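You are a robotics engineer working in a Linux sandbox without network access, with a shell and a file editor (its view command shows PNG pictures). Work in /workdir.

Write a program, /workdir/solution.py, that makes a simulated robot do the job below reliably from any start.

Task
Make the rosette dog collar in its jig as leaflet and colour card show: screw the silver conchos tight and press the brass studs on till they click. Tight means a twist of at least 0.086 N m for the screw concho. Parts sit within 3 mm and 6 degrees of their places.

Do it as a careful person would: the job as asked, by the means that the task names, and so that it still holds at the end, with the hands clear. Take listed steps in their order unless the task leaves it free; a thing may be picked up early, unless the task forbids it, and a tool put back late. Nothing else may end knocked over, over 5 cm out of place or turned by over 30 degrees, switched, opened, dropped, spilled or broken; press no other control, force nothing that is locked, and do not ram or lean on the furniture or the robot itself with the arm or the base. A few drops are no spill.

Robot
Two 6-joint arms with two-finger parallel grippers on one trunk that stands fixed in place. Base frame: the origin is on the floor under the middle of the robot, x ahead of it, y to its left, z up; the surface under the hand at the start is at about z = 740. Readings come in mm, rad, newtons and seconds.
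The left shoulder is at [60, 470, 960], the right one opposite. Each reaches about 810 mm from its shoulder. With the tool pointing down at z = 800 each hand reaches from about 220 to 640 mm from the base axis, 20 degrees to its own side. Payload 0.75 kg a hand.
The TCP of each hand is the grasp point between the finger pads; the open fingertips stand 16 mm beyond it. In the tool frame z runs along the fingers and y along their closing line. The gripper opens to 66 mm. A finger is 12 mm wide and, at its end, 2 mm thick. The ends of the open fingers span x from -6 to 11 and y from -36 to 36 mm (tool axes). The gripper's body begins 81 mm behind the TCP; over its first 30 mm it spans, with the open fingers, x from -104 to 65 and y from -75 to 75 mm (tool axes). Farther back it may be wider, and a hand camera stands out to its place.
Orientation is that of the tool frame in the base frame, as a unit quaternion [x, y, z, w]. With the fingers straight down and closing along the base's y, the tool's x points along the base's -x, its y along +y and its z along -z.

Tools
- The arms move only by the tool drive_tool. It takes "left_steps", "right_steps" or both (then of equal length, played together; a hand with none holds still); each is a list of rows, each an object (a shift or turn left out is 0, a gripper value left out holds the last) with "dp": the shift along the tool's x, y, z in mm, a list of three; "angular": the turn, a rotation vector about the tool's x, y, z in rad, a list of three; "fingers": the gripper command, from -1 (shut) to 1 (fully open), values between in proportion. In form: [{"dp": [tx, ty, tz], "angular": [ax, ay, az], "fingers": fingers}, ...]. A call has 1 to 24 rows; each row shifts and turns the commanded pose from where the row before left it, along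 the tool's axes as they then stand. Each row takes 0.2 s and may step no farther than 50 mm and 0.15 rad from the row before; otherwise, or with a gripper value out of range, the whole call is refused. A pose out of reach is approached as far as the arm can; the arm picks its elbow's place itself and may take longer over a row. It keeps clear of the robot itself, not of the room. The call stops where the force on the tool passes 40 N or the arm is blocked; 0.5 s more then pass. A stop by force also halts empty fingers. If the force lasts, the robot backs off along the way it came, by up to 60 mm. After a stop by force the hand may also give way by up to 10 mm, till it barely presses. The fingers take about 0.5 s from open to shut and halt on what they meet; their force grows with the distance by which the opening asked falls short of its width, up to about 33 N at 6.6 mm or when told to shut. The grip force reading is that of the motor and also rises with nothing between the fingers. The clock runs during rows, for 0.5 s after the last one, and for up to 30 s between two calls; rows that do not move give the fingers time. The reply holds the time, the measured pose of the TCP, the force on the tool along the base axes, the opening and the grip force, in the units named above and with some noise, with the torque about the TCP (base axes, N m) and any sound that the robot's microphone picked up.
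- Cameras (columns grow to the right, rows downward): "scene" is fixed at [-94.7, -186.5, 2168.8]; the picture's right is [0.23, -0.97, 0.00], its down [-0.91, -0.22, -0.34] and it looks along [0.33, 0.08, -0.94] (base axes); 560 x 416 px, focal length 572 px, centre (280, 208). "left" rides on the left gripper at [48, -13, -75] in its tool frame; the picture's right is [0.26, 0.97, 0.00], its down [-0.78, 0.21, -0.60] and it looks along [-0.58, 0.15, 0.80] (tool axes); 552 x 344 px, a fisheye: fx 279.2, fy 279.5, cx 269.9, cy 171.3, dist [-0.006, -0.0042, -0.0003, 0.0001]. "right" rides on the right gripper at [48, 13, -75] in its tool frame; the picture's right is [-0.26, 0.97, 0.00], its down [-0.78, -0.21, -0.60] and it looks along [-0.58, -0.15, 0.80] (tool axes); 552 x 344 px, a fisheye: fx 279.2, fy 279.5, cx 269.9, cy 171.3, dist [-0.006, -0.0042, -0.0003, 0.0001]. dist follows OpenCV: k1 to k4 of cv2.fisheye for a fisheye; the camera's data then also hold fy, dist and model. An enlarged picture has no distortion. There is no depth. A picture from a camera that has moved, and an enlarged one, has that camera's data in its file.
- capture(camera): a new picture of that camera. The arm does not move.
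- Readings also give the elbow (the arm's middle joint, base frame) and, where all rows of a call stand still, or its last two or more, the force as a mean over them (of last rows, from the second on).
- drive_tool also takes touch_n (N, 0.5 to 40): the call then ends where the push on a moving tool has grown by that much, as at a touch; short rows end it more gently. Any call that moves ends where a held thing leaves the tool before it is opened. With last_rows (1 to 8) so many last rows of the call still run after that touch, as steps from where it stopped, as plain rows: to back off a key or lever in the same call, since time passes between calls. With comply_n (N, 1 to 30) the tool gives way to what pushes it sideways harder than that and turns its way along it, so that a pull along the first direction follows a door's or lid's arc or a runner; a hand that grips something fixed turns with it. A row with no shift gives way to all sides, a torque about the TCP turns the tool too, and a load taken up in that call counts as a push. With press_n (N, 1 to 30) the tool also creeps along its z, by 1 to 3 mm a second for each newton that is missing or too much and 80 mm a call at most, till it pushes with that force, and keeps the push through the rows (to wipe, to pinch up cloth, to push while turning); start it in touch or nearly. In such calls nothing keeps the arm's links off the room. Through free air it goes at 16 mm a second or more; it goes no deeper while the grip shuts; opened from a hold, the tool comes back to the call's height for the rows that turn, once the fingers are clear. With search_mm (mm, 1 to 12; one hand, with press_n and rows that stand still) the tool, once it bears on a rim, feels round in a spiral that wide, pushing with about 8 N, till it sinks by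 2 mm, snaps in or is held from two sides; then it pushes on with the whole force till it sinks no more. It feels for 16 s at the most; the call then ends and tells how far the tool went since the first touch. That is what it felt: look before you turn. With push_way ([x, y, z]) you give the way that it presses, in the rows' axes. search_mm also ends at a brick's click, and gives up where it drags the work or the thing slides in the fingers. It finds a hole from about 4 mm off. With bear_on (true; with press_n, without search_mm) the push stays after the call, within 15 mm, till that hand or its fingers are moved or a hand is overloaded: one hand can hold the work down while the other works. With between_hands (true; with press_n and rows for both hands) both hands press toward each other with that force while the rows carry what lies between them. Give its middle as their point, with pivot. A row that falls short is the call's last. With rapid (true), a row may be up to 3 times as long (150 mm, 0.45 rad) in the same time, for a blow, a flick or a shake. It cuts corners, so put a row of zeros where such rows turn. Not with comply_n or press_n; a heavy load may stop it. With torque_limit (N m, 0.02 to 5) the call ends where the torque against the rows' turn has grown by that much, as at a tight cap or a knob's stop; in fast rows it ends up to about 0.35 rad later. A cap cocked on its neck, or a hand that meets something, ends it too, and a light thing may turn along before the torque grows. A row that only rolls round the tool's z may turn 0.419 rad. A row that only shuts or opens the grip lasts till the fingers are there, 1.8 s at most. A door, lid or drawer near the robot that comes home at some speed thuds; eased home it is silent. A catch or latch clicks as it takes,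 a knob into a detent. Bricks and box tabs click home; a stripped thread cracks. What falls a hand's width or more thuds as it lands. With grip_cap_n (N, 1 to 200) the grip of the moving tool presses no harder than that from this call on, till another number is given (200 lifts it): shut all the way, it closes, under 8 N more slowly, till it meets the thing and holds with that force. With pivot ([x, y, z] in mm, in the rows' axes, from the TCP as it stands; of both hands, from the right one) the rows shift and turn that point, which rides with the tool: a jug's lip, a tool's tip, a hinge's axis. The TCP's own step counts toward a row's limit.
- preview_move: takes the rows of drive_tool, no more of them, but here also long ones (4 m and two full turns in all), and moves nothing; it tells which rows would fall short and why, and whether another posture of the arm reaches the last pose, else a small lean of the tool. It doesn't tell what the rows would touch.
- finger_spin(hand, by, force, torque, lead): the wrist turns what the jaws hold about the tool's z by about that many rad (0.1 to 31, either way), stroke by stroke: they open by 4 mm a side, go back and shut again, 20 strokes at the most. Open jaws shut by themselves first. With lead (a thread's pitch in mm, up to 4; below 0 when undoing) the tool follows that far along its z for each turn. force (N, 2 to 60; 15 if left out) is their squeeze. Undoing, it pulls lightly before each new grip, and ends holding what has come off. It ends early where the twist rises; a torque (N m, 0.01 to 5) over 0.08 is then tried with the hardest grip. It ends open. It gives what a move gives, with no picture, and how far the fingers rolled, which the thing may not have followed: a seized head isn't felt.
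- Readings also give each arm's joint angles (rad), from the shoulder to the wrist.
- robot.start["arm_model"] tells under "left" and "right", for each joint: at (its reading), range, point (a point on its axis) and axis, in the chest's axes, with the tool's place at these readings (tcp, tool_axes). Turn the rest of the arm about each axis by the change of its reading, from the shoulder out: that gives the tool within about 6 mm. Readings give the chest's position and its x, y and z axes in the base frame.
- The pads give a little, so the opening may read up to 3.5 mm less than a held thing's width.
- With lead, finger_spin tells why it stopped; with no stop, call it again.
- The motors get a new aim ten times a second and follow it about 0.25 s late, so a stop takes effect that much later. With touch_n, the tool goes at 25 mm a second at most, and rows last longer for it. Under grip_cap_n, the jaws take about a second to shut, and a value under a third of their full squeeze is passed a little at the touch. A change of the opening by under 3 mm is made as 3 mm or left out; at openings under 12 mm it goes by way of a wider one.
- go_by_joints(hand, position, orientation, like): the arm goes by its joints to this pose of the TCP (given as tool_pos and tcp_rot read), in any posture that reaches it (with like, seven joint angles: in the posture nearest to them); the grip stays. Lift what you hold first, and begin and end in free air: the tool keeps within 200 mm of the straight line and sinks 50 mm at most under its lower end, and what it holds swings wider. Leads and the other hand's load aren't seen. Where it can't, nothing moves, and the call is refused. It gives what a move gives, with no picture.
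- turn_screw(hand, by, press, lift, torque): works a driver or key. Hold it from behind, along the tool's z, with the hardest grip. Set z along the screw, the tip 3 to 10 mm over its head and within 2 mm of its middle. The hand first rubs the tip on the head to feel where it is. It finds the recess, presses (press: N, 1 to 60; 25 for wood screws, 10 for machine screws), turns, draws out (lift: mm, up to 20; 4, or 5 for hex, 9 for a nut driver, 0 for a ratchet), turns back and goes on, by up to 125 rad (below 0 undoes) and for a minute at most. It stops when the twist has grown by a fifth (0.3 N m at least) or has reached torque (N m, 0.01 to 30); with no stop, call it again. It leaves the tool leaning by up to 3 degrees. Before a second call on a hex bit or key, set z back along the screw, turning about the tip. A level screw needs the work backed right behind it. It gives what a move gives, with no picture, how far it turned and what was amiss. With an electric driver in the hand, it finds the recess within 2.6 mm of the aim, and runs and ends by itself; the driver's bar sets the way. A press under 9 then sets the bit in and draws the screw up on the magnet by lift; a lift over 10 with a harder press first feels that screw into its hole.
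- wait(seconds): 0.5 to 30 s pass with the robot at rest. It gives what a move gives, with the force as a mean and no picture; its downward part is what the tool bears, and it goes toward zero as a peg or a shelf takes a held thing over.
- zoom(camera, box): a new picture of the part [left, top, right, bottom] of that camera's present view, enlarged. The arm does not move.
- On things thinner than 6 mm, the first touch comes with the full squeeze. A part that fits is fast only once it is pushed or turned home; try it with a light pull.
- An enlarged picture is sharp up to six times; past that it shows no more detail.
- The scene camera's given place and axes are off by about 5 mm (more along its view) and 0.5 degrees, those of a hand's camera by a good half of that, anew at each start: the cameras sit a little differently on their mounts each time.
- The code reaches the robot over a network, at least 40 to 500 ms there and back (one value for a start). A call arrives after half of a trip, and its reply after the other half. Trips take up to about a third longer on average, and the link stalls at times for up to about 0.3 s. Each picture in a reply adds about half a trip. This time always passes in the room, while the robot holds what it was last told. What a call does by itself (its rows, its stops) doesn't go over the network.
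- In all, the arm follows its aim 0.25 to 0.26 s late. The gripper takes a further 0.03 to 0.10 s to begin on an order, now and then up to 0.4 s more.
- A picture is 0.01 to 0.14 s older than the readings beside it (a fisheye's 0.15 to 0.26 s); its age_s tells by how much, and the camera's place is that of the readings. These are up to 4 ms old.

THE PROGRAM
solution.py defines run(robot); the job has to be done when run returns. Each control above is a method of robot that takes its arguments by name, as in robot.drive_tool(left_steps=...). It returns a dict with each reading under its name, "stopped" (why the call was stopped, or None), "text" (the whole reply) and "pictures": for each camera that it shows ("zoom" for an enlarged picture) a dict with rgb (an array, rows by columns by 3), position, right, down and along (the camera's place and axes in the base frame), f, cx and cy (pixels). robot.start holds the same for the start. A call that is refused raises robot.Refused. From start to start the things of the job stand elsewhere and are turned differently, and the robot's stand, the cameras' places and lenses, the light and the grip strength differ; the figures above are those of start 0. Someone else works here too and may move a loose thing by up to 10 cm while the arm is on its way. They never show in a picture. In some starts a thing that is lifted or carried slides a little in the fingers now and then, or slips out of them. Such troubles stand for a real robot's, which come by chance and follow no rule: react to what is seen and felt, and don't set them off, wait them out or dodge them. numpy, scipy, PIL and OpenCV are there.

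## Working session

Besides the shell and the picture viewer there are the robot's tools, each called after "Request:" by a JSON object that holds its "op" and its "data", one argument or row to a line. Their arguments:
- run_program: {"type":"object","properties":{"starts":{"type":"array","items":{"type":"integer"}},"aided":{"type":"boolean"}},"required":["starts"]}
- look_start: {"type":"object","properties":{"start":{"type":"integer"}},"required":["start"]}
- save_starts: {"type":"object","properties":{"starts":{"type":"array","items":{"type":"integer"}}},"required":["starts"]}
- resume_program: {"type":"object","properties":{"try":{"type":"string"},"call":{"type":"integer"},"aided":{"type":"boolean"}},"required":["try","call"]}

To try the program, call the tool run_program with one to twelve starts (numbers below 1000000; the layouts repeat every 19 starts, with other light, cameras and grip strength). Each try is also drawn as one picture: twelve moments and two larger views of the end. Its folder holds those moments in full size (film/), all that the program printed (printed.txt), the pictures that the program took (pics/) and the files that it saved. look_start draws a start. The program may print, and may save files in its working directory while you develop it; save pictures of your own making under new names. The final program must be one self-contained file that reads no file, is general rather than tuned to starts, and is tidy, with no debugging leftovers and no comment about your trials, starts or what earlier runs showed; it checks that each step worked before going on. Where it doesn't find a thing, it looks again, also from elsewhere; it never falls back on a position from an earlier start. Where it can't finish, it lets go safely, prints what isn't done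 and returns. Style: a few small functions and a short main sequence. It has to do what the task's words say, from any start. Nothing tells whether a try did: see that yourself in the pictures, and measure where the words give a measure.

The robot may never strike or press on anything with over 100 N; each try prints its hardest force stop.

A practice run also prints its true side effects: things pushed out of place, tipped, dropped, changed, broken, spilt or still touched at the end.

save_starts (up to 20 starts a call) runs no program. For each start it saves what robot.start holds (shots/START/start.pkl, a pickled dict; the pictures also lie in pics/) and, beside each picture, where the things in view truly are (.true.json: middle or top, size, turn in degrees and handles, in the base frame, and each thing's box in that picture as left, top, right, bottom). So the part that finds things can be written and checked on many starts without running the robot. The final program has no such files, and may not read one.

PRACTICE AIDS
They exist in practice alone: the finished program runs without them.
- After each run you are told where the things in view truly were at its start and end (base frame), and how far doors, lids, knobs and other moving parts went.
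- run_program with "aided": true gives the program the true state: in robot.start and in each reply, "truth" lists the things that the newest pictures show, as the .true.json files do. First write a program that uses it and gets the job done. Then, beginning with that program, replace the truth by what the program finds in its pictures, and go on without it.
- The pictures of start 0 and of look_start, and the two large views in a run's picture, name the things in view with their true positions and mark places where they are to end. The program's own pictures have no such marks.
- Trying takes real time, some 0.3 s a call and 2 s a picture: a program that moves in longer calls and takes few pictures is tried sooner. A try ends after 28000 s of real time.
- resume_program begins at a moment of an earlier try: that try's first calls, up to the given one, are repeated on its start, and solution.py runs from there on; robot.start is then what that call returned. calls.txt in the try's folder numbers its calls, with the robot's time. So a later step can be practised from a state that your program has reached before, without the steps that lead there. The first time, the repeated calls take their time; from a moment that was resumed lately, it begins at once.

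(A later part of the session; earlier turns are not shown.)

```bash
cd /workdir; cat src/a_geom.py src/b_view.py src/c_arm.py
```

```text
"""Make the rosette dog collar: face strap, large and small rosettes, conchos, studs."""
import itertools
from collections import namedtuple

import cv2
import numpy as np
from scipy import ndimage
from scipy.spatial.transform import Rotation

# ---------------------------------------------------------------- the kit (mm)
TABLE = 740.0
RAIL, COLLAR, PINS = TABLE + 14.5, TABLE + 16.0, TABLE + 18.0       # PINS: where the board holds its rosettes
JIG_HALF, JIG_ENDS = 29.8, (-265.0, 244.2)
POSTS = np.array([152, 125, 85, 42.5, 0, -42.5, -85, -125, -152])    # from the buckle on
LONG = (2, 4, 6)
POST_TOPS = COLLAR + np.array([17.4 if i in LONG else 8.4 for i in range(9)])
PETAL = np.pi / 6
UP = np.array([0.0, 0.0, 1.0])
TIP = np.array([-2.2, 0, 15.8])     # the lower corner of the fingertips, in tool axes


class Trouble(Exception):
    """A step that did not work."""


def require(condition, complaint):
    if not condition:
        raise Trouble(complaint)


# ---------------------------------------------------------------- geometry
def rz(a):
    c, s = np.cos(a), np.sin(a)
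    return np.array([[c, -s, 0], [s, c, 0], [0, 0, 1.0]])


def ry(a):
    c, s = np.cos(a), np.sin(a)
    return np.array([[c, 0, s], [0, 1.0, 0], [-s, 0, c]])


def turn(vector):
    return Rotation.from_rotvec(vector).as_matrix()


def rotvec(matrix):
    return Rotation.from_matrix(matrix).as_rotvec()


def norm(v):
    return np.linalg.norm(v, axis=-1)


def unit(v):
    return v / norm(v)[..., None]


def leaning(heading, lean):
    """Tool axes with the fingers leaning toward a heading and the camera above them."""
    return rz(heading + np.pi) @ ry(np.pi + lean)


def heading_of(axes):
    return np.arctan2(axes[0, 1], -axes[1, 1])


def robust_fit(residuals, x, steps, prior, scale, rounds=5):
    """Gauss-Newton with Cauchy weights; prior is (mean, spread) of x."""
    x = np.array(x, float)
    mean, spread = prior
    for _ in range(rounds):
        r = residuals(x)
        slope = np.array([(residuals(x + d) - r) / d.sum() for d in np.diag(steps)]).T
        weighted = slope.T / (scale ** 2 + r ** 2)
        x -= np.linalg.solve(weighted @ slope + np.diag(1.0 / np.square(spread)),
                             weighted @ r + (x - mean) / np.square(spread))
    return x


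def finger_points(width, side, step=9):
    """Points on the outline of one finger, in tool axes."""
    z = np.r_[np.arange(16, -22, -step), -22, -38, -52, -64, -75]
    edges = np.c_[np.interp(-z, [-16, 38, 52, 75], [-2.2, -20, -28, -21]),
                  np.interp(-z, [-16, 38, 52, 75], [6.5, 22, 30, 21])]
    faces = np.c_[np.interp(-z, [0, 55], [0, 4]), np.interp(-z, [-16, 9, 39, 52], [2, 13, 24, 28])]
    return np.array([[x, side * (width / 2 + y), k] for k, xs, ys in zip(z, edges, faces)
                     for x in (*xs, xs.mean()) for y in ys])


class Chain:
    """Kinematics of one arm, with all joints counted the way of the right arm."""

    def __init__(self, start, side):
        model = start['arm_model'][side]
        points = np.array(model['point'])
        way = np.sign(model['axis'][0][2])
        self.signs = np.array([way, 1, 1, way, 1, way])
        at = np.delete(model['at'], 2) * self.signs
        self.shoulder = points[1] + start['chest position']
        self.upper = (rz(at[0]) @ ry(at[1])).T @ (points[3] - points[1]) * [1, 0, 1]
        self.fore, self.tool = norm(points[5] - points[3]), norm(model['tcp'] - points[5])

    def frames(self, q):
        """Place and axes of the tool, and a point and direction for each joint."""
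        base = rz(q[0])
        fore = base @ ry(q[1] + q[2])
        rolled = fore @ rz(q[3])
        axes = rolled @ ry(q[4]) @ rz(q[5])
        elbow = self.shoulder + base @ ry(q[1]) @ self.upper
        wrist = elbow + fore[:, 2] * self.fore
        points = np.array([self.shoulder, self.shoulder, elbow, wrist, wrist, wrist])
        ways = np.array([UP, base[:, 1], base[:, 1], fore[:, 2], rolled[:, 1], axes[:, 2]])
        return wrist + axes[:, 2] * self.tool, axes, points, ways

    def forward(self, q):
        return self.frames(q)[:2]

    def jacobian(self, q, point=(0, 0, 0)):
        place, axes, points, ways = self.frames(q)
        return np.vstack([np.cross(ways, place + axes @ point - points).T, ways.T])

    def loads(self, q):
        """The arm's own weight on each joint, as a lever in metres."""
        place, _, points, ways = self.frames(q)
        links = np.array([points[2] - points[1], points[3] - points[2], place - points[3]])
        shares = np.array([[0, 0, 0], [1, .62, .25], [0, .62, .25], [0, 0, .25], [0, 0, .25], [0, 0, 0]])
        return (np.cross(shares @ links, -UP) * ways).sum(1) / 1000

    def inverse(self, place, axes):
        wrist = place - axes[:, 2] * self.tool - self.shoulder
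        upper, skew = norm(self.upper), np.arctan2(self.upper[0], self.upper[2])
        cosine = (wrist @ wrist - upper ** 2 - self.fore ** 2) / (2 * upper * self.fore)
        bend = np.arccos(np.clip(cosine, -1, 1))
        base = np.arctan2(wrist[1], wrist[0])
        lift = (np.arctan2(np.hypot(*wrist[:2]), wrist[2]) - skew
                - np.arctan2(self.fore * np.sin(bend), upper + self.fore * np.cos(bend)))
        rest = (rz(base) @ ry(lift + bend + skew)).T @ axes
        return np.array([base, lift, bend + skew, np.arctan2(rest[1, 2], rest[0, 2]),
                         np.arccos(np.clip(rest[2, 2], -1, 1)), np.arctan2(rest[2, 1], -rest[2, 0])])


ERROR_SPREAD = np.r_[[0.03] * 3, [0.05] * 3, [0.005] * 3, [0.02] * 4]    # joints, camera, sag

# ---------------------------------------------------------------- pictures
class View:
    """One picture, with its camera placed where the arm's calibration says it is."""

    def __init__(self, picture, arm):
        self.picture, self.arm, self.q, self.width = picture, arm, arm.q.copy(), arm.width
        self.rgb = picture['rgb']
        self.fisheye = picture.get('model') == 'fisheye'
        place, axes = arm.chain.forward(self.q)
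        self.mount = axes.T @ (picture['position'] - place)
        self.gaze = axes.T @ np.column_stack([picture[k] for k in ('right', 'down', 'along')])
        self.locate()

    def locate(self, errors=None):
        errors = self.arm.errors if errors is None else errors
        self.tip, self.tool = self.arm.true_pose(self.q, errors)
        skew = self.tool @ turn(errors[6:9])
        self.eye = self.tip + skew @ (self.mount + self.arm.camera_shift - TIP)
        self.axes = skew @ self.gaze
        return self

    def project(self, points):
        c = self.picture
        x, y, z = np.moveaxis((points - self.eye) @ self.axes, -1, 0)
        if self.fisheye:
            off = np.hypot(x, y) + 1e-9
            angle = np.arctan2(off, z)
            gain = angle * np.polyval([*c['dist'][::-1], 1], angle ** 2) / off
        else:
            gain = 1 / np.maximum(z, 1e-3)
        return np.stack([c['cx'] + c['f'] * gain * x, c['cy'] + c.get('fy', c['f']) * gain * y], -1)

    def hidden(self):
        """Mask of the pixels behind the fingers or outside the lens' circle."""
        mask = (self.rgb.max(2) < 6).astype(np.uint8)
        for side in (-1, 1):
            outline = self.project(self.tip + (finger_points(self.width, side) - TIP) @ self.tool.T)
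            for i in range(0, len(outline) - 6, 6):
                cv2.fillConvexPoly(mask, cv2.convexHull(outline[i:i + 12].clip(-5e3, 5e3).astype(np.int32)), 1)
        return mask

    def sees(self, points, slant=1.2):
        """Which points lie in the open, and not too far to the side for their depth."""
        free = 1 - cv2.dilate(self.hidden(), np.ones((7, 7)))
        rays = points - self.eye
        return (self.sample(free, points) > 0) & (norm(rays[..., :2]) < -slant * rays[..., 2])

    def logs(self, blur=0.7):
        """Logarithms of red, green and blue: their differences do not depend on shade."""
        return np.log(cv2.GaussianBlur(self.rgb.astype(np.float32), (0, 0), blur) + 4)

    def sample(self, image, points, outside=0):
        """The values of a picture-sized array at points of the room."""
        uv = self.project(points).astype(np.float32)
        values = cv2.remap(image, uv[..., 0], uv[..., 1], cv2.INTER_LINEAR, borderValue=(outside,) * 3)
        return values.reshape(points.shape[:-1] + image.shape[2:])


def edge_field(logs, blur, power):
    """Strength and doubled direction of the colour edges at each pixel."""
    colours = cv2.GaussianBlur(logs, (0, 0), blur) @ np.float32([[.2, 1, 0], [.2, -1, -1], [.2, 0, 1]])
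    du, dv = (cv2.Sobel(colours, -1, *order, scale=2.5 * blur / 8) for order in ((1, 0), (0, 1)))
    uu, vv, uv = (product @ np.ones(3, np.float32) for product in (du * du, dv * dv, du * dv))
    return np.dstack([uu - vv, 2 * uv]) / ((uu + vv + 0.1 ** 2) ** power)[..., None]


def match(view, outline, along, start, spans, seen=None, nodes=11):
    """Search, coarse to fine, for the numbers that lay an outline on a picture's edges.

    outline turns the numbers into points of the room, and along is the outline's direction there.
    Gives the numbers and the share of the outline that the picture bears out."""
    x, spans = np.array(start, float), np.array(spans, float)
    lattice = np.stack(np.meshgrid(*[np.linspace(-1, 1, nodes)] * len(x)), -1).reshape(-1, len(x))
    seen = 1 - cv2.dilate(view.hidden(), np.ones((9, 9))) if seen is None else seen
    finest = 0.8 if view.fisheye else 1.6

    def support(pixels, power):
        u, v = np.moveaxis(pixels, -1, 0).astype(np.float32)
        field = cv2.remap(edge_field(view.logs(0.5), blur, power) * seen[..., None], u, v, cv2.INTER_LINEAR)
        return (field * facing).sum(2).mean(1)

    while True:
        pixels = view.project(outline(x))
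        du, dv = unit(view.project(outline(x) + 0.1 * along) - pixels).T
        facing = np.c_[dv * dv - du * du, -2 * du * dv]
        flows = np.array([view.project(outline(x + d)) - pixels for d in np.diag(spans)])
        step = np.median(norm(flows), 1).max() * 2 / (nodes - 1)
        blur = max(0.5 * step, finest)
        x += spans * lattice[support(pixels + np.tensordot(lattice, flows, 1), 0.75).argmax()]
        spans *= 3.6 / (nodes - 1)
        if step < 0.2 * finest:
            return x, support(view.project(outline(x))[None], 1)[0]


def circle(radius, count):
    """Points of a level circle about the origin, and its direction at them."""
    angles = np.linspace(0, 2 * np.pi, count, endpoint=False)
    spokes = np.c_[np.cos(angles), np.sin(angles), 0 * angles]
    return radius * spokes, np.cross(UP, spokes)


def rings(*sizes):
    """The outline of a turned part from its level rings, each (radius, height)."""
    points, along = circle(1, 72)
    return np.vstack([radius * points + height * UP for radius, height in sizes]), np.tile(along, (len(sizes), 1))


def petals(radius):
    """The outline of a rosette with a petal along x, and its hole."""
    points, along = (part[np.r_[-5:6]] for part in circle(0.26 * radius, 36))
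    arcs = [((points + [0.74 * radius, 0, 3.3]) @ rz(i * PETAL).T, along @ rz(i * PETAL).T) for i in range(12)]
    return tuple(map(np.vstack, zip(*arcs, rings((2.95, 4)))))


def find_round(view, outline, guess, reach, depth, yaw=0.0):
    """How clearly a round thing shows near a guess, and its place."""
    points, along = (part @ rz(yaw).T for part in outline)
    ways = np.array([[1, 0, 0], [0, 1, 0], unit(view.eye - guess)])
    x, clarity = match(view, lambda x: guess + x @ ways + points, along, (0, 0, 0), (reach, reach, depth))
    return clarity, guess + x @ ways


def camera_shift(view):
    """How far the camera sits from its nominal place, by the outline of the fingertips."""
    corners = np.array([[-2.2, 0, 15.8], [6.4, 0, 15.7], [6.6, 1.8, 17.5], [-8.8, 1.5, -6],
                        [8.3, 0.5, -6], [11.8, 11.8, -6]]) + [0, view.width / 2, 0]
    points, along = [], []
    for tip in (corners, corners * [1, -1, 1]):
        tip = view.tip + (tip - TIP) @ view.tool.T
        hull = cv2.convexHull(view.project(tip).astype(np.float32), returnPoints=False)[:, 0]
        for i, j in zip(hull, np.roll(hull, -1)):
            if min(i, j) < 3:
                edge = np.linspace(tip[i], tip[j], int(norm(tip[i] - tip[j])) + 2)[1:-1]
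                points += list(edge)
                along += [unit(tip[j] - tip[i])] * len(edge)
    shift, _ = match(view, lambda x: points - view.tool @ x, np.array(along), (0, 0, 0), (8, 8, 7),
                     np.ones(view.rgb.shape[:2], np.float32), 21)
    return view.arm.camera_shift + shift


def grid(middle, half, step, z):
    """Points of a level rectangle; rows run along x and columns along y."""
    xs, ys = (m + np.arange(-h, h + step / 2, step) for m, h in zip(middle, half))
    return np.stack(np.meshgrid(xs, ys, [z], indexing='ij'), -1)[:, :, 0]


WARM, DARK, YELLOW = (1, 0, -1), (0, -1, 0), (0, 2, -2)     # mixes of log red, green and blue


def jig_outline(jig, eye):
    """Edge points of jig and collar: place, outward direction and what fades outward."""
    edges = []
    for side in (-1, 1):
        facing = side * (eye[0] - jig[0]) > JIG_HALF
        for y in np.arange(JIG_ENDS[0] + 8, JIG_ENDS[1] - 4, 7):
            edges.append((side * JIG_HALF, y, TABLE if facing else RAIL, side, 0, *WARM))
        inner = (16.5, RAIL) if side * (eye[0] - jig[0]) > -150 else (14.7, COLLAR)
        for y in np.arange(-220, 180, 7):
            edges.append((side * inner[0], y, inner[1], side, 0, *DARK))
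        end = JIG_ENDS[side > 0]
        for x in np.arange(-26, 27, 3):
            edges.append((x, end, TABLE if side * (eye[1] - jig[1] - end) > 0 else RAIL, 0, side, *WARM))
    edges = np.array(edges)
    return edges[:, :3] + [*jig, 0], np.c_[edges[:, 3:5], np.zeros(len(edges))], edges[:, 5:]


def trace_edges(view, points, outward, mixes, reach):
    """Look across each expected edge; gives which were found, their pixels and normals."""
    pixels = view.project(points)
    along = view.project(points + np.cross(outward, UP)) - pixels
    normals = unit(along[:, ::-1] * [-1, 1])
    normals *= np.sign(((view.project(points + outward) - pixels) * normals).sum(1))[:, None]
    offsets = np.arange(-reach - 2, reach + 2.1, 0.5)
    u, v = (pixels[:, None] + offsets[:, None] * normals[:, None]).astype(np.float32).transpose(2, 0, 1)
    profile = (cv2.remap(view.logs(), u, v, cv2.INTER_LINEAR) * mixes[:, None]).sum(2)
    covered = cv2.remap(cv2.dilate(view.hidden(), np.ones((21, 21))), u, v, cv2.INTER_NEAREST, borderValue=1)
    fall = -ndimage.gaussian_filter1d(profile, 1.2, axis=1, order=1) * 2
    best = np.argmax((fall * (1 - 0.3 * (offsets / reach) ** 2))[:, 4:-4], 1) + 4
    rows = np.arange(len(points))
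    before, peak, after = (fall[rows, best + k] for k in (-1, 0, 1))
    found = (peak > 0.06) & (peak >= np.maximum(before, after)) & (covered[rows, best] == 0)
    shift = offsets[best] + 0.25 * (before - after) / np.minimum(before - 2 * peak + after, -1e-9)
    return found, pixels + shift[:, None] * normals, normals


def spot_jig(view, guess, spread):
    """Where the jig seems to lie in a view, as (middle, yaw): a dark band between two warm rails."""
    logs, seen = view.logs(1.0), 1 - view.hidden().astype(np.float32)
    best = (12,)
    for yaw in np.radians(np.arange(-10, 10.1, 1.25)):
        points = grid((0, 0), (spread + 46, spread + 270), 2, 0) @ rz(yaw).T + [*guess, RAIL]
        flat = ndimage.uniform_filter1d(view.sample(logs, points), 4, axis=0)
        green, warm = flat[..., 1], flat @ np.float32(WARM)
        contrasts = [np.minimum(np.roll(green, 11 * s, 0) - green,
                                np.roll(warm, 11 * s, 0) - np.roll(warm, 21 * s, 0)) for s in (-1, 1)]
        whole = ndimage.minimum_filter1d(view.sample(seen, points), 43, axis=0, mode='constant') > 0.9
        votes = (np.clip(np.minimum(*contrasts) / 0.3, 0, 1) - 0.35) * whole
        totals = ndimage.uniform_filter1d(votes, 245, axis=1, mode='constant')[:, 130:-140] * 245
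        totals -= 2 * np.abs(np.linspace(-1, 1, totals.shape[1]))
        i, j = np.unravel_index(totals.argmax(), totals.shape)
        if totals[i, j] > best[0]:
            best = (totals[i, j], points[i, j + 135, :2], yaw)
    return best[1:]


def fit_errors(arms, jig, sightings, scale):
    """Joint offsets, sag and camera mounts of both arms and the jig's place, from its edges."""
    def residuals(x):
        parts = []
        for view, points, pixels, normals in sightings:
            view.locate(x[2:].reshape(2, -1)[arms.index(view.arm)])
            parts.append(((view.project(points + [*x[:2], 0]) - pixels) * normals).sum(1))
        return np.concatenate(parts)

    spread = np.r_[50, 50, ERROR_SPREAD, ERROR_SPREAD]
    x = robust_fit(residuals, np.r_[jig, arms[0].errors, arms[1].errors], spread / 200,
                   (np.r_[jig, np.zeros(26)], spread / 4), scale, 3)
    arms[0].errors, arms[1].errors = x[2:].reshape(2, -1)
    return x[:2]


def sight_jig(view, jig, reaches, seems):
    """The jig's edges in a view: their places on the jig, their pixels and their normals."""
    points, outward, mixes = jig_outline(jig, view.eye)
    points -= [*jig, 0]
    middle, yaw = seems
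    parts = []
    for part, reach in zip((outward[:, 1] == 0, outward[:, 1] != 0), reaches):
        found, pixels, normals = trace_edges(view, points[part] @ rz(yaw).T + [*middle, 0], outward[part], mixes[part], reach)
        parts.append((points[part][found], pixels[found], normals[found]))
    return (view, *map(np.concatenate, zip(*parts)))


def calibrate(arms, views, jig):
    """Fit both arms' errors and the jig's place to the survey's views, ever more narrowly."""
    for arm in arms:
        arm.camera_shift = np.median([camera_shift(view) for view in views if view.arm is arm], 0)
    for spread, reaches, scale in ((50, (8, 50), 12), (24, (6, 50), 6), (0, (6, 30), 3),
                                   (0, (4, 10), 1.2), (0, (3, 3), 0.6)):
        seems = [spot_jig(view.locate(), jig, spread) if spread else (jig, 0) for view in views]
        sightings = [sight_jig(view.locate(), jig, reaches, seen) for view, seen in zip(views, seems) if seen]
        jig = fit_errors(arms, jig, sightings, scale)
    for arm in arms:
        arm.table_tint = table_tint([view.locate() for view in views if view.arm is arm], jig)
    return jig

# ---------------------------------------------------------------- arms
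class Arm:
    """One arm, steered in joint space so that sag and friction can be allowed for."""
    STIFFNESS = np.array([240, 240, 240, 65, 65, 65])       # N m for each rad that a motor's aim leads

    def __init__(self, robot, side):
        self.robot, self.side = robot, side
        self.chain = Chain(robot.start, side)
        self.errors, self.camera_shift = np.zeros(13), np.zeros(3)
        self.table_tint = np.zeros(2)
        self.note(robot.start)
        self.aim = self.q.copy()        # the joint angles that the motors are told
        self.bias, self.push = -self.band(self.q)[0], np.zeros(6)
        self.lens = View(robot.start['pictures'][side], self)

    def note(self, reply):
        """Take over the readings of a reply; the tool's pose refines the coarse joint angles."""
        self.reply = reply
        read = lambda name: np.array(reply[f'{self.side}_{name}'])
        q = np.delete(read('joint angles'), 2) * self.chain.signs
        place, axes = self.chain.forward(q)
        gap = np.r_[read('tool_pos') - place, rotvec(Rotation.from_quat(read('tcp_rot')).as_matrix() @ axes.T)]
        weights = np.repeat([10, 1400], 3)
        self.q = q + np.linalg.lstsq(np.vstack([self.chain.jacobian(q) * weights[:, None], np.eye(6) * 1800]),
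                                     np.r_[gap * weights, np.zeros(6)], rcond=None)[0]
        self.width = float(read('grip_width'))

    def offsets(self, q, errors):
        return errors[:6] + np.r_[0, errors[9:], 0] * self.chain.loads(q)

    def true_pose(self, q=None, errors=None):
        """Where the fingertips truly are, and the tool's axes."""
        q = self.q if q is None else q
        place, axes = self.chain.forward(q + self.offsets(q, self.errors if errors is None else errors))
        return place + axes @ TIP, axes

    def solve(self, tip, axes):
        q = self.chain.inverse(tip - axes @ TIP, axes)
        return q - self.offsets(q, self.errors)

    def band(self, q):
        """Middle and half width of the range in which a motor's aim may lead without moving it."""
        load = self.chain.loads(q)[1]
        return (np.array([0, 0.016 - 0.075 * load, 0, 0, 0, 0]),
                np.array([0.0015, 0.009 + 0.022 * load, 0.005, 0.002, 0.003, 0.002]))

    def play(self, aims, opening=None, **options):
        """Send joint aims as rows, split where a row would be too long."""
        rows, ends, aims = [], [self.aim], list(aims)
        while aims:
            (p0, r0), (p1, r1) = self.chain.forward(ends[-1]), self.chain.forward(aims[0])
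            shift, twist = r0.T @ (p1 - p0), rotvec(r0.T @ r1)
            if norm(shift) > 45 or norm(twist) > 0.14 or np.abs(aims[0] - ends[-1]).max() > 0.2:
                aims.insert(0, (ends[-1] + aims[0]) / 2)
            else:
                rows.append({'dp': shift.tolist(), 'angular': twist.tolist()})
                ends.append(aims.pop(0))
        if opening is not None:
            rows[0]['fingers'] = float(np.clip(opening / 33 - 1, -1, 1))
        for i in range(0, len(rows), 24):
            self.note(self.robot.drive_tool(**{self.side + '_steps': rows[i:i + 24]}, **options))
            self.aim = ends[i + 1:i + 25][-1]
            if self.reply['stopped']:
                self.aim, self.bias, self.push = self.q.copy(), np.zeros(6), np.zeros(6)
                raise Trouble(self.reply['stopped'])

    def follow(self, path, opening=None, force=0):
        """Move along joint angles, each motor leading by the edge of its friction band, and bear down with a force."""
        aims, last, before = [], self.q, self.q
        lead = self.aim - self.q - self.band(self.q)[0] - self.push
        for q in path:
            middle, half = self.band(q)
            moves = np.abs(q - last) > 0.0006
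            lead = np.where(moves, self.bias + np.sign(q - last) * half, lead)
            before, last = np.where(moves, last, before), np.where(moves, q, last)
            self.push = -force * self.chain.jacobian(q, TIP)[2] / 1000 / self.STIFFNESS
            aims.append(q + middle + lead + self.push)
        start = self.q
        self.play(aims + aims[-1:], opening)
        if not force:
            middle, half = self.band(self.q)
            lead, way = self.aim - self.q - middle, np.sign(last - before)
            moved = (way != 0) & ((way * (self.q - start) > 0.0012) | (len(path) > 1))
            self.bias = np.where(moved, lead - way * half, np.clip(self.bias, lead - half, lead + half))

    def glide(self, place, axes=None, speed=30, opening=None):
        """Move the tool in a straight line, easing in and out."""
        p0, r0 = self.true_pose()
        twist = np.zeros(3) if axes is None else rotvec(r0.T @ axes)
        count = int(1.4 * max(norm(place - p0) / speed, norm(twist) / 0.12)) + 2
        shares = (1 - np.cos(np.linspace(0, np.pi, count + 1)[1:])) / 2
        self.follow([self.solve(p0 + s * (place - p0), r0 @ turn(s * twist)) for s in shares], opening)

    def nudge(self, place, axes, slack):
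        """One step toward a pose, sparing the sticky shoulder and elbow where the wrist will do."""
        p0, r0 = self.true_pose()
        gap = np.r_[place - p0, rotvec(axes @ r0.T)]
        slope = self.chain.jacobian(self.q, TIP)
        weights = np.array([10, 10, 1 / slack, 40, 40, 40])
        for free in ([0, 3, 4, 5], [0, 1, 3, 4, 5], [0, 1, 2, 3, 4, 5]):
            step = np.zeros(6)
            step[free] = np.linalg.lstsq(np.vstack([slope[:, free] * weights[:, None], 30 * np.eye(len(free))]),
                                         np.r_[gap * weights, np.zeros(len(free))], rcond=None)[0]
            rest = gap - slope @ step
            if abs(rest[2]) < slack and norm(rest[3:]) < 0.02:
                break
        self.follow([self.q + step])

    def settle(self, place, axes, within=0.5, slack=1.0):
        """Bring the tool to a pose: level within one margin, in height within the other."""
        for _ in range(14):
            p0, r0 = self.true_pose()
            if norm((place - p0)[:2]) < within and abs(place[2] - p0[2]) < slack and norm(rotvec(axes @ r0.T)) < 0.025:
                return True
            self.nudge(place, axes, slack * 0.7)
        return False

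    def lower(self, place, axes, step=2.0):
        """Go straight down to a place in short steps; False where something stops the hand before."""
        stalls, bias = 0, self.bias
        while (z := self.true_pose()[0][2]) > place[2] + 0.4 and stalls < 3:
            drop = min(step, z - place[2] + 0.4)
            self.follow([self.solve(np.r_[place[:2], z - drop], axes)])
            stalls = stalls + 1 if z - self.true_pose()[0][2] < 0.25 * drop else 0
            bias = bias if stalls else self.bias
        self.bias = bias
        return stalls < 3

    def grip(self, opening):
        self.play([self.aim] * 5, opening)
        return self.width

    def look(self):
        return View(self.robot.capture(camera=self.side)['pictures'][self.side], self)

    def zoom(self, point, radius):
        """An enlarged picture of the surroundings of a point."""
        lens = self.lens
        lens.q = self.q
        lens.locate()
        height, width = lens.rgb.shape[:2]
        half = np.clip(lens.picture['f'] * radius / norm(point - lens.eye), 46, height / 2)
        u, v = np.clip(lens.project(point), half, [width - half, height - half])
        box = [int(round(b)) for b in (u - half, v - half, u + half, v + half)]
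        return View(self.robot.zoom(camera=self.side, box=box)['pictures']['zoom'], self)
```

```bash
cd /workdir; cat src/d_plan.py src/e_survey.py src/f_bench.py
```

```text
# ---------------------------------------------------------------- postures and paths
def box_points(xs, ys, zs, step=14):
    spans = [np.linspace(a, b, int((b - a) / step) + 2) for a, b in (xs, ys, zs)]
    return np.stack(np.meshgrid(*spans), -1).reshape(-1, 3)


HAND_BODY = np.vstack([box_points((-22, 22), (-76, 76), (-102, -74)),       # finger rail
                       box_points((36, 66), (-26, 26), (-95, -64)),         # camera
                       box_points((-112, 66), (-24, 24), (-150, -106)),     # brackets
                       box_points((-36, 36), (-36, 36), (-240, -150), 36)])     # wrist
LEAN = np.radians(35)
HOVER = TABLE + 47      # a part this high is well over the posts
CLEAR = TABLE + 57      # fingertips this high pass over everything but the cards
HEADINGS = np.radians(np.arange(-180, 180, 3))
CELLS = grid((470, 0), (430, 760), 2.0, TABLE)


def cell_values(chart, points):
    """What a chart of the table holds at some points."""
    index = np.rint((points[..., :2] - CELLS[0, 0, :2]) / 2).astype(int)
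    return chart[tuple(np.moveaxis(np.clip(index, 0, np.array(chart.shape) - 1), -1, 0))]


def headroom(heights, points):
    """How far the lowest of some points is above what stands under it."""
    return (points[..., 2] - cell_values(heights, points)).min()


def joint_room(q):
    """How far a posture is from the joints' ends, the stretched elbow and the straight wrist."""
    return min(q[2] - 0.47, 2.8 - q[2], 2.97 - abs(q[3]), q[4] - 0.2, 2.07 - q[4], 3.0 - abs(q[5]))


def postures(arm, tip, heights, opening, lean=LEAN, headings=HEADINGS):
    """The ways to have the fingertips at a place, as (cost, heading, joint angles), best first."""
    fingers = np.vstack([finger_points(opening, side, 3) for side in (-1, 1)]) - TIP
    ways = []
    for heading in headings:
        axes = leaning(heading, lean)
        q = arm.solve(tip, axes)
        room = min(joint_room(q), joint_room(arm.solve(np.r_[tip[:2], max(tip[2], CLEAR)], axes)))
        if room < 0:
            continue
        near = headroom(heights, tip + fingers @ axes.T + [0, 0, 2])
        body = headroom(heights, tip + (HAND_BODY - TIP) @ axes.T) - 6
        if body > 0:
            cost = 0.05 / (room + 0.05) + 2 / (body + 2) + 0.3 * max(0, 0.6 - q[4]) + 0.2 * max(0, -near)
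            ways.append((cost, heading, q))
    return sorted(ways, key=lambda way: way[0])


def rise(arm):
    """Lift the hand straight up, clear of everything low."""
    tip = arm.true_pose()[0]
    if tip[2] < CLEAR - 4:
        arm.glide(np.r_[tip[:2], CLEAR])


def travel(arm, q, heights, opening=None):
    """Go to a high posture by the joints, arching over whatever is in the hand's way."""
    rise(arm)
    heights = np.maximum(heights, CLEAR - 18)
    hand = np.vstack([HAND_BODY] + [finger_points(opening or arm.width, side) for side in (-1, 1)]) - TIP
    count = int(np.abs((q - arm.q) * [3, 3, 2, 1, 1, 1]).max() / 0.09) + 3
    shares = np.linspace(0, 1, count + 1)[1:, None]
    line = arm.q + (1 - np.cos(np.pi * shares)) / 2 * (q - arm.q)
    best = (-np.inf, line)
    for arch in np.arange(0, 0.8, 0.02):
        path = line + arch * np.sin(np.pi * shares).clip(0) ** 0.7 * [0, -1, 0.5, 0, 0, 0]
        path[:, 2] = np.minimum(path[:, 2], np.maximum(line[:, 2], 2.6))
        rooms = np.array([headroom(heights, p + hand @ r.T) for p, r in map(arm.true_pose, path)])
        best = max(best, (rooms.min(), path), key=lambda way: way[0])
        if rooms.min() > min(14, rooms[0] - 2, rooms[-1] - 2):
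            break
    arm.follow(list(best[1]), opening)


def approach(arm, tip, axes, heights, opening=None):
    """Travel to above a pose and come straight down to it."""
    travel(arm, arm.solve(np.r_[tip[:2], max(tip[2], CLEAR)], axes), heights, opening)
    if tip[2] < CLEAR:
        arm.glide(tip, axes)

# ---------------------------------------------------------------- finding things
Kind = namedtuple('Kind', 'radius rim height outline tint')     # rim: height of the visible edge; tint: against the table
LARGE, SMALL = (18.3, 3.6, 4, petals(19)), (13.0, 3.6, 4, petals(13.5))
KINDS = {'teal': Kind(*LARGE, (-1.18, -0.10)), 'yellow': Kind(*SMALL, (0.41, -1.28)),
         'red': Kind(*LARGE, (1.59, -0.20)), 'white': Kind(*SMALL, (0.25, -0.27)),
         'purple': Kind(*LARGE, (0.76, 0.53)), 'orange': Kind(*SMALL, (1.01, -0.74)),
         'concho': Kind(9.15, 7.0, 11, rings((9.15, 7)), (0.21, -0.18)),
         'stud': Kind(7.0, 8.0, 12, rings((6.96, 8)), (0.40, -0.94))}
POST = rings((0.95, 0), (2.1, -1.5))
TINTS = np.float32([[1, 0], [-1, -1], [0, 1]])      # log red and log blue against log green


def table_tint(views, jig):
    """The table's colour as one camera sees it."""
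    points = grid((jig[0] - 120, 0), (85, 450), 5, TABLE)
    tints = np.vstack([(v.sample(v.logs(), points) @ TINTS)[v.sees(points)] for v in views])
    warmth = tints[:, 0] - tints[:, 1]
    return np.median(tints[warmth < np.percentile(warmth, 60)], 0)


def likeness(tints, tint):
    """How well tints agree with a part's: its hue counts, less so its depth."""
    way, size = unit(np.array(tint)), norm(tint)
    depth, stray = tints @ way / size, tints @ (way[::-1] * [1, -1])
    return np.clip(np.minimum(4 * depth - 1.8, 6 - 3 * depth), 0, 1) * np.exp(-(stray / (0.1 + 0.15 * size)) ** 2)


def find_parts(views, name, floor, middle, half):
    """Round things of a part's size and colour in a rectangle, as (score, place of the foot), best first."""
    kind, step = KINDS[name], 1.25
    points = grid(middle, half, step, floor + kind.rim)
    span = step * np.arange(-17, 18)
    spokes = span + 1j * span[:, None]
    ring = np.exp(-((abs(spokes) - kind.radius) / 0.8) ** 2)
    ring = ring / ring.sum() * np.exp(2j * np.angle(spokes))
    face = np.float32(abs(abs(spokes) - 0.6 * kind.radius) < 0.25 * kind.radius)
    total, weights = 0, 0.1
    for view in views:
        logs = view.sample(view.logs(0.5), points)
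        field = edge_field(logs, 0.8, 1)
        roundness = cv2.filter2D(field[..., 0], -1, ring.real) + cv2.filter2D(field[..., 1], -1, ring.imag)
        colour = cv2.filter2D(likeness(logs @ TINTS - view.arm.table_tint, kind.tint), -1, face / face.sum())
        seen = cv2.erode(np.uint8(view.sees(points)), np.ones((int(2 * kind.radius / step),) * 2))
        weight = seen * ((view.eye[2] - floor) / norm(points - view.eye)) ** 6
        total = total + weight * cv2.dilate(roundness.clip(0) ** 2 * colour, np.ones((5, 5)))
        weights = weights + weight
    score = cv2.GaussianBlur(total / weights, (0, 0), 1.5)
    rows, columns = np.nonzero((score > 0.05) & (score == cv2.dilate(score, np.ones((17, 17)))))
    return sorted(zip(score[rows, columns], points[rows, columns] - kind.rim * UP), key=lambda spot: -spot[0])


def find_holes(view, z):
    """Places of the dark dots with a light, warm rim in a level plane."""
    points = grid(view.eye[:2], [1.2 * (view.eye[2] - z)] * 2, 1.0, z)
    logs = view.sample(view.logs(0.5), points)
    light = cv2.GaussianBlur(logs[..., 1], (0, 0), 1.0)
    spokes = [(int(round(6.5 * np.cos(a))), int(round(6.5 * np.sin(a)))) for a in np.arange(12) * np.pi / 6]
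    depth = cv2.GaussianBlur(np.min([np.roll(light, s, (0, 1)) for s in spokes], 0) - light, (0, 0), 1.0)
    rim = cv2.blur(logs @ TINTS - np.float32(view.arm.table_tint), (13, 13))
    dots = (depth > 0.3) & (depth == cv2.dilate(depth, np.ones((9, 9)))) & view.sees(points)
    return points[dots & (rim[..., 1] < -0.3) & (rim[..., 0] < 0.75)]


def find_strap(views, z):
    """The strap by its row of holes, as (holes seen, middle, direction toward the buckle's side)."""
    best = (0, None, None)
    for view in views:
        holes = find_holes(view, z)
        for a, b in itertools.permutations(holes, 2):
            if b[1] < a[1] or not 75 < norm(b - a) < 95:
                continue
            way = unit(b - a)
            for post in POSTS:
                misses = norm(a + np.outer(POSTS - post, way)[:, None] - holes).min(1)
                score = np.clip(1.5 - misses / 5, 0, 1).sum()
                if score > best[0]:
                    best = (score, a - post * way, way)
    return best


def bare_table(views, points):
    """Where the table's own colour shows."""
    votes = weights = 0
    for view in views:
        tints = view.sample(view.logs(), points) @ TINTS - view.arm.table_tint
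        weight = view.sees(points, 1.5) * ((view.eye[2] - TABLE) / norm(points - view.eye)) ** 4
        votes = votes + weight * ((tints[..., 0] - tints[..., 1] < 0.17) & (norm(tints) < 0.35))
        weights = weights + weight
    return votes > 0.4 * weights + 0.02


def card_heights(bare, points, jig):
    """Heights of the leaflet and the colour card, which lean back from their feet."""
    x, y = np.moveaxis(points[..., :2] - jig, -1, 0)
    beyond = (x > JIG_HALF + 8) | ((x > -30) & ((y < JIG_ENDS[0] - 12) | (y > JIG_ENDS[1] + 120)))
    covered = cv2.morphologyEx(np.uint8(beyond & ~bare), cv2.MORPH_OPEN, np.ones((17, 17)))
    covered = cv2.dilate(np.maximum.accumulate(covered, 0), np.ones((3, 3))) > 0
    foot = ndimage.minimum_filter1d(np.where(covered, x, 1e3).min(0), 41)
    return TABLE + covered * np.clip(10 + 1.7 * (x - foot), 0, 270)

# ---------------------------------------------------------------- the bench
class Part:
    """A round part: its kind, the place of its foot and, for a rosette, the yaw of its petals."""

    def __init__(self, name, place, score=1.0):
        self.name, self.kind, self.place, self.score = name, KINDS[name], place, score
        self.flat, self.yaw = name not in ('concho', 'stud'), None

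    def sight(self, view, reach, depth):
        """Measure the part anew in a view; gives how clearly it shows."""
        yaws = [0] if not self.flat else np.arange(6) * PETAL / 6 if self.yaw is None else self.yaw + np.r_[-1:2] * 0.04
        fits = [(*find_round(view, self.kind.outline, self.place, reach, depth, yaw), yaw) for yaw in yaws]
        clarity, self.place, self.yaw = max(fits, key=lambda fit: fit[0])
        return clarity


class Bench:
    """The two arms and what is known of the things on the table."""
    DECK = (178, 836)       # front edge and top of the robot's own deck
    LOOKS = ((-100, 130, 920, -5), (-60, 130, 865, -22), (-80, 230, 865, 15), (-70, 150, 865, -58),
             (-60, 170, 815, -10), (-130, 20, 935, -25))       # from the jig: x, y, height, heading

    def __init__(self, robot):
        self.arms = [Arm(robot, side) for side in ('left', 'right')]
        self.jig = np.array([430.0, 0])
        self.low = np.full(CELLS.shape[:2], TABLE)
        self.parts, self.mounted = [], []
        self.assume_leaflet()

    def assume_leaflet(self):
        self.tall = np.clip(TABLE + 1.7 * (CELLS[..., 0] - self.jig[0] - 30), TABLE, TABLE + 270)

    def post(self, index):
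        return np.array([self.jig[0], self.jig[1] + POSTS[index], POST_TOPS[index]])

    def heights(self, without=(0, 0)):
        """How high things stand, with a slope round the low ones; those at one place may be left out."""
        low = self.low.copy()
        things = [(self.post(i), 2, 0) for i in range(len(POSTS))]
        things += [(part.place, part.kind.radius, part.kind.height) for part in self.parts + self.mounted]
        for place, radius, height in things:
            if norm(place[:2] - without[:2]) > 8:
                inside = norm(CELLS[..., :2] - place[:2]) < radius + 1
                low[inside] = np.maximum(low[inside], place[2] + height)
        for _ in range(5):
            low = np.maximum(low, cv2.dilate(low, np.ones((3, 3))) - 6)
        return np.maximum(np.where(CELLS[..., 0] < self.DECK[0], self.DECK[1], low), self.tall)

    def park(self, arm):
        out = np.sign(arm.chain.shoulder[1])
        q = np.array([0.1 * out, -0.25, 1.75, arm.q[3] / 2, 1.2, arm.q[5]])
        if np.abs(q - arm.q)[:3].max() > 0.15:
            travel(arm, q, self.heights())

    def use(self, arm):
        """Get the other arm out of the way."""
        self.park(self.arms[arm is self.arms[0]])

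    def look_from(self, arm, tip, heading):
        """A picture from above a place, as near to a heading as the arm can."""
        heights = self.heights()
        for more in (0, 40, 80):
            ways = postures(arm, tip + more * UP, heights + 15, 66)
            if ways:
                self.use(arm)
                way = min(ways, key=lambda way: 0.3 * way[0] + abs(np.angle(np.exp(1j * (way[1] - heading)))))
                travel(arm, way[2], heights)
                return arm.look()

    def find_jig(self):
        for place in ((390, 130, 925), (430, 60, 990), (340, 60, 940)):
            for arm, out in zip(self.arms, (1, -1)):
                view = self.look_from(arm, np.array(place) * [1, out, 1], 0)
                seen = view and spot_jig(view, (500, 0), 130)
                if seen:
                    self.jig = seen[0]
                    return self.assume_leaflet()
        raise Trouble('the jig was not found')

    def learn(self):
        """Find the jig, calibrate arms and cameras on it and chart the table."""
        self.find_jig()
        views = []
        for arm, out in zip(self.arms, (1, -1)):
            for x, y, z, heading in self.LOOKS:
                views.append(self.look_from(arm, np.r_[self.jig + [x, out * y], z], out * np.radians(heading)))
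                seen = views[-1] and len(views) < 3 and spot_jig(views[-1], self.jig, 90)
                self.jig = seen[0] if seen else self.jig
            views += self.look_round(arm)
        views = list(filter(None, views))
        self.jig = calibrate(self.arms, views, self.jig)
        self.chart(views)
        self.tall = card_heights(self.bare, CELLS, self.jig)
        self.scan(views, (self.jig[0] - 40, 0), (210, 580))
        return views

    def look_round(self, arm):
        out = np.sign(arm.chain.shoulder[1])
        return [self.look_from(arm, np.array([self.jig[0] + x, out * y, 935]), out * heading)
                for x, y, heading in ((-170, 260, 0), (-170, 440, 0.3), (-40, 400, 0.3))]

    def chart(self, views):
        """Note where the table is bare, and how high the jig, the board and the rest stand."""
        self.bare = bare_table(views, CELLS)
        x, y = np.moveaxis(CELLS[..., :2] - self.jig, -1, 0)
        on_jig = (abs(x) < JIG_HALF + 4) & (y > JIG_ENDS[0] - 4) & (y < JIG_ENDS[1] + 4)
        labels, _ = ndimage.label(~self.bare & ~on_jig)
        large = (np.bincount(labels.ravel()) > 110)[labels] & (labels > 0)
        self.low = np.where(large, TABLE + 18, TABLE)
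        self.low[(abs(x) < JIG_HALF) & on_jig] = COLLAR

    def scan(self, views, middle, half):
        """Replace what is known of the loose parts in a rectangle by what some views show."""
        spots = [Part(name, place, score) for name, kind in KINDS.items()
                 for floor in ((TABLE, PINS) if kind.height < 5 else (TABLE,))
                 for score, place in find_parts(views, name, floor, middle, half) if score > 0.18]
        in_view = lambda part: (np.all(abs(part.place[:2] - middle) < np.array(half) - 20) and any(
            view.sees(part.place + circle(part.kind.radius + 6, 12)[0], 0.7).all() for view in views))
        known, self.parts = self.parts, []
        for part in sorted(spots, key=lambda part: -part.score) + [part for part in known if not in_view(part)]:
            x, y = part.place[:2] - self.jig
            on_jig = abs(x) < JIG_HALF and JIG_ENDS[0] < y < JIG_ENDS[1]
            apart = all(norm((part.place - other.place)[:2]) > 13 for other in self.parts)
            if apart and not on_jig and cell_values(self.tall, part.place) < TABLE + 25:
                self.parts.append(part)

    def find(self, name):
        """The loose parts of a kind; where none is known, the arms look for one."""
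        looks = [(arm, x, out * y) for x, y in ((-150, 60), (-150, 250), (-30, 60), (-150, 430), (-20, 300), (-20, 470))
                 for arm, out in zip(self.arms, (1, -1))]
        while not any(part.name == name for part in self.parts):
            require(looks, f'no loose {name} part is to be seen')
            arm, x, y = looks.pop(0)
            view = self.look_from(arm, np.array([self.jig[0] + x, y, 860]), 0.4 * np.sign(y))
            if view:
                self.scan([view], view.eye[:2], (170, 170))
        return [part for part in self.parts if part.name == name]
```

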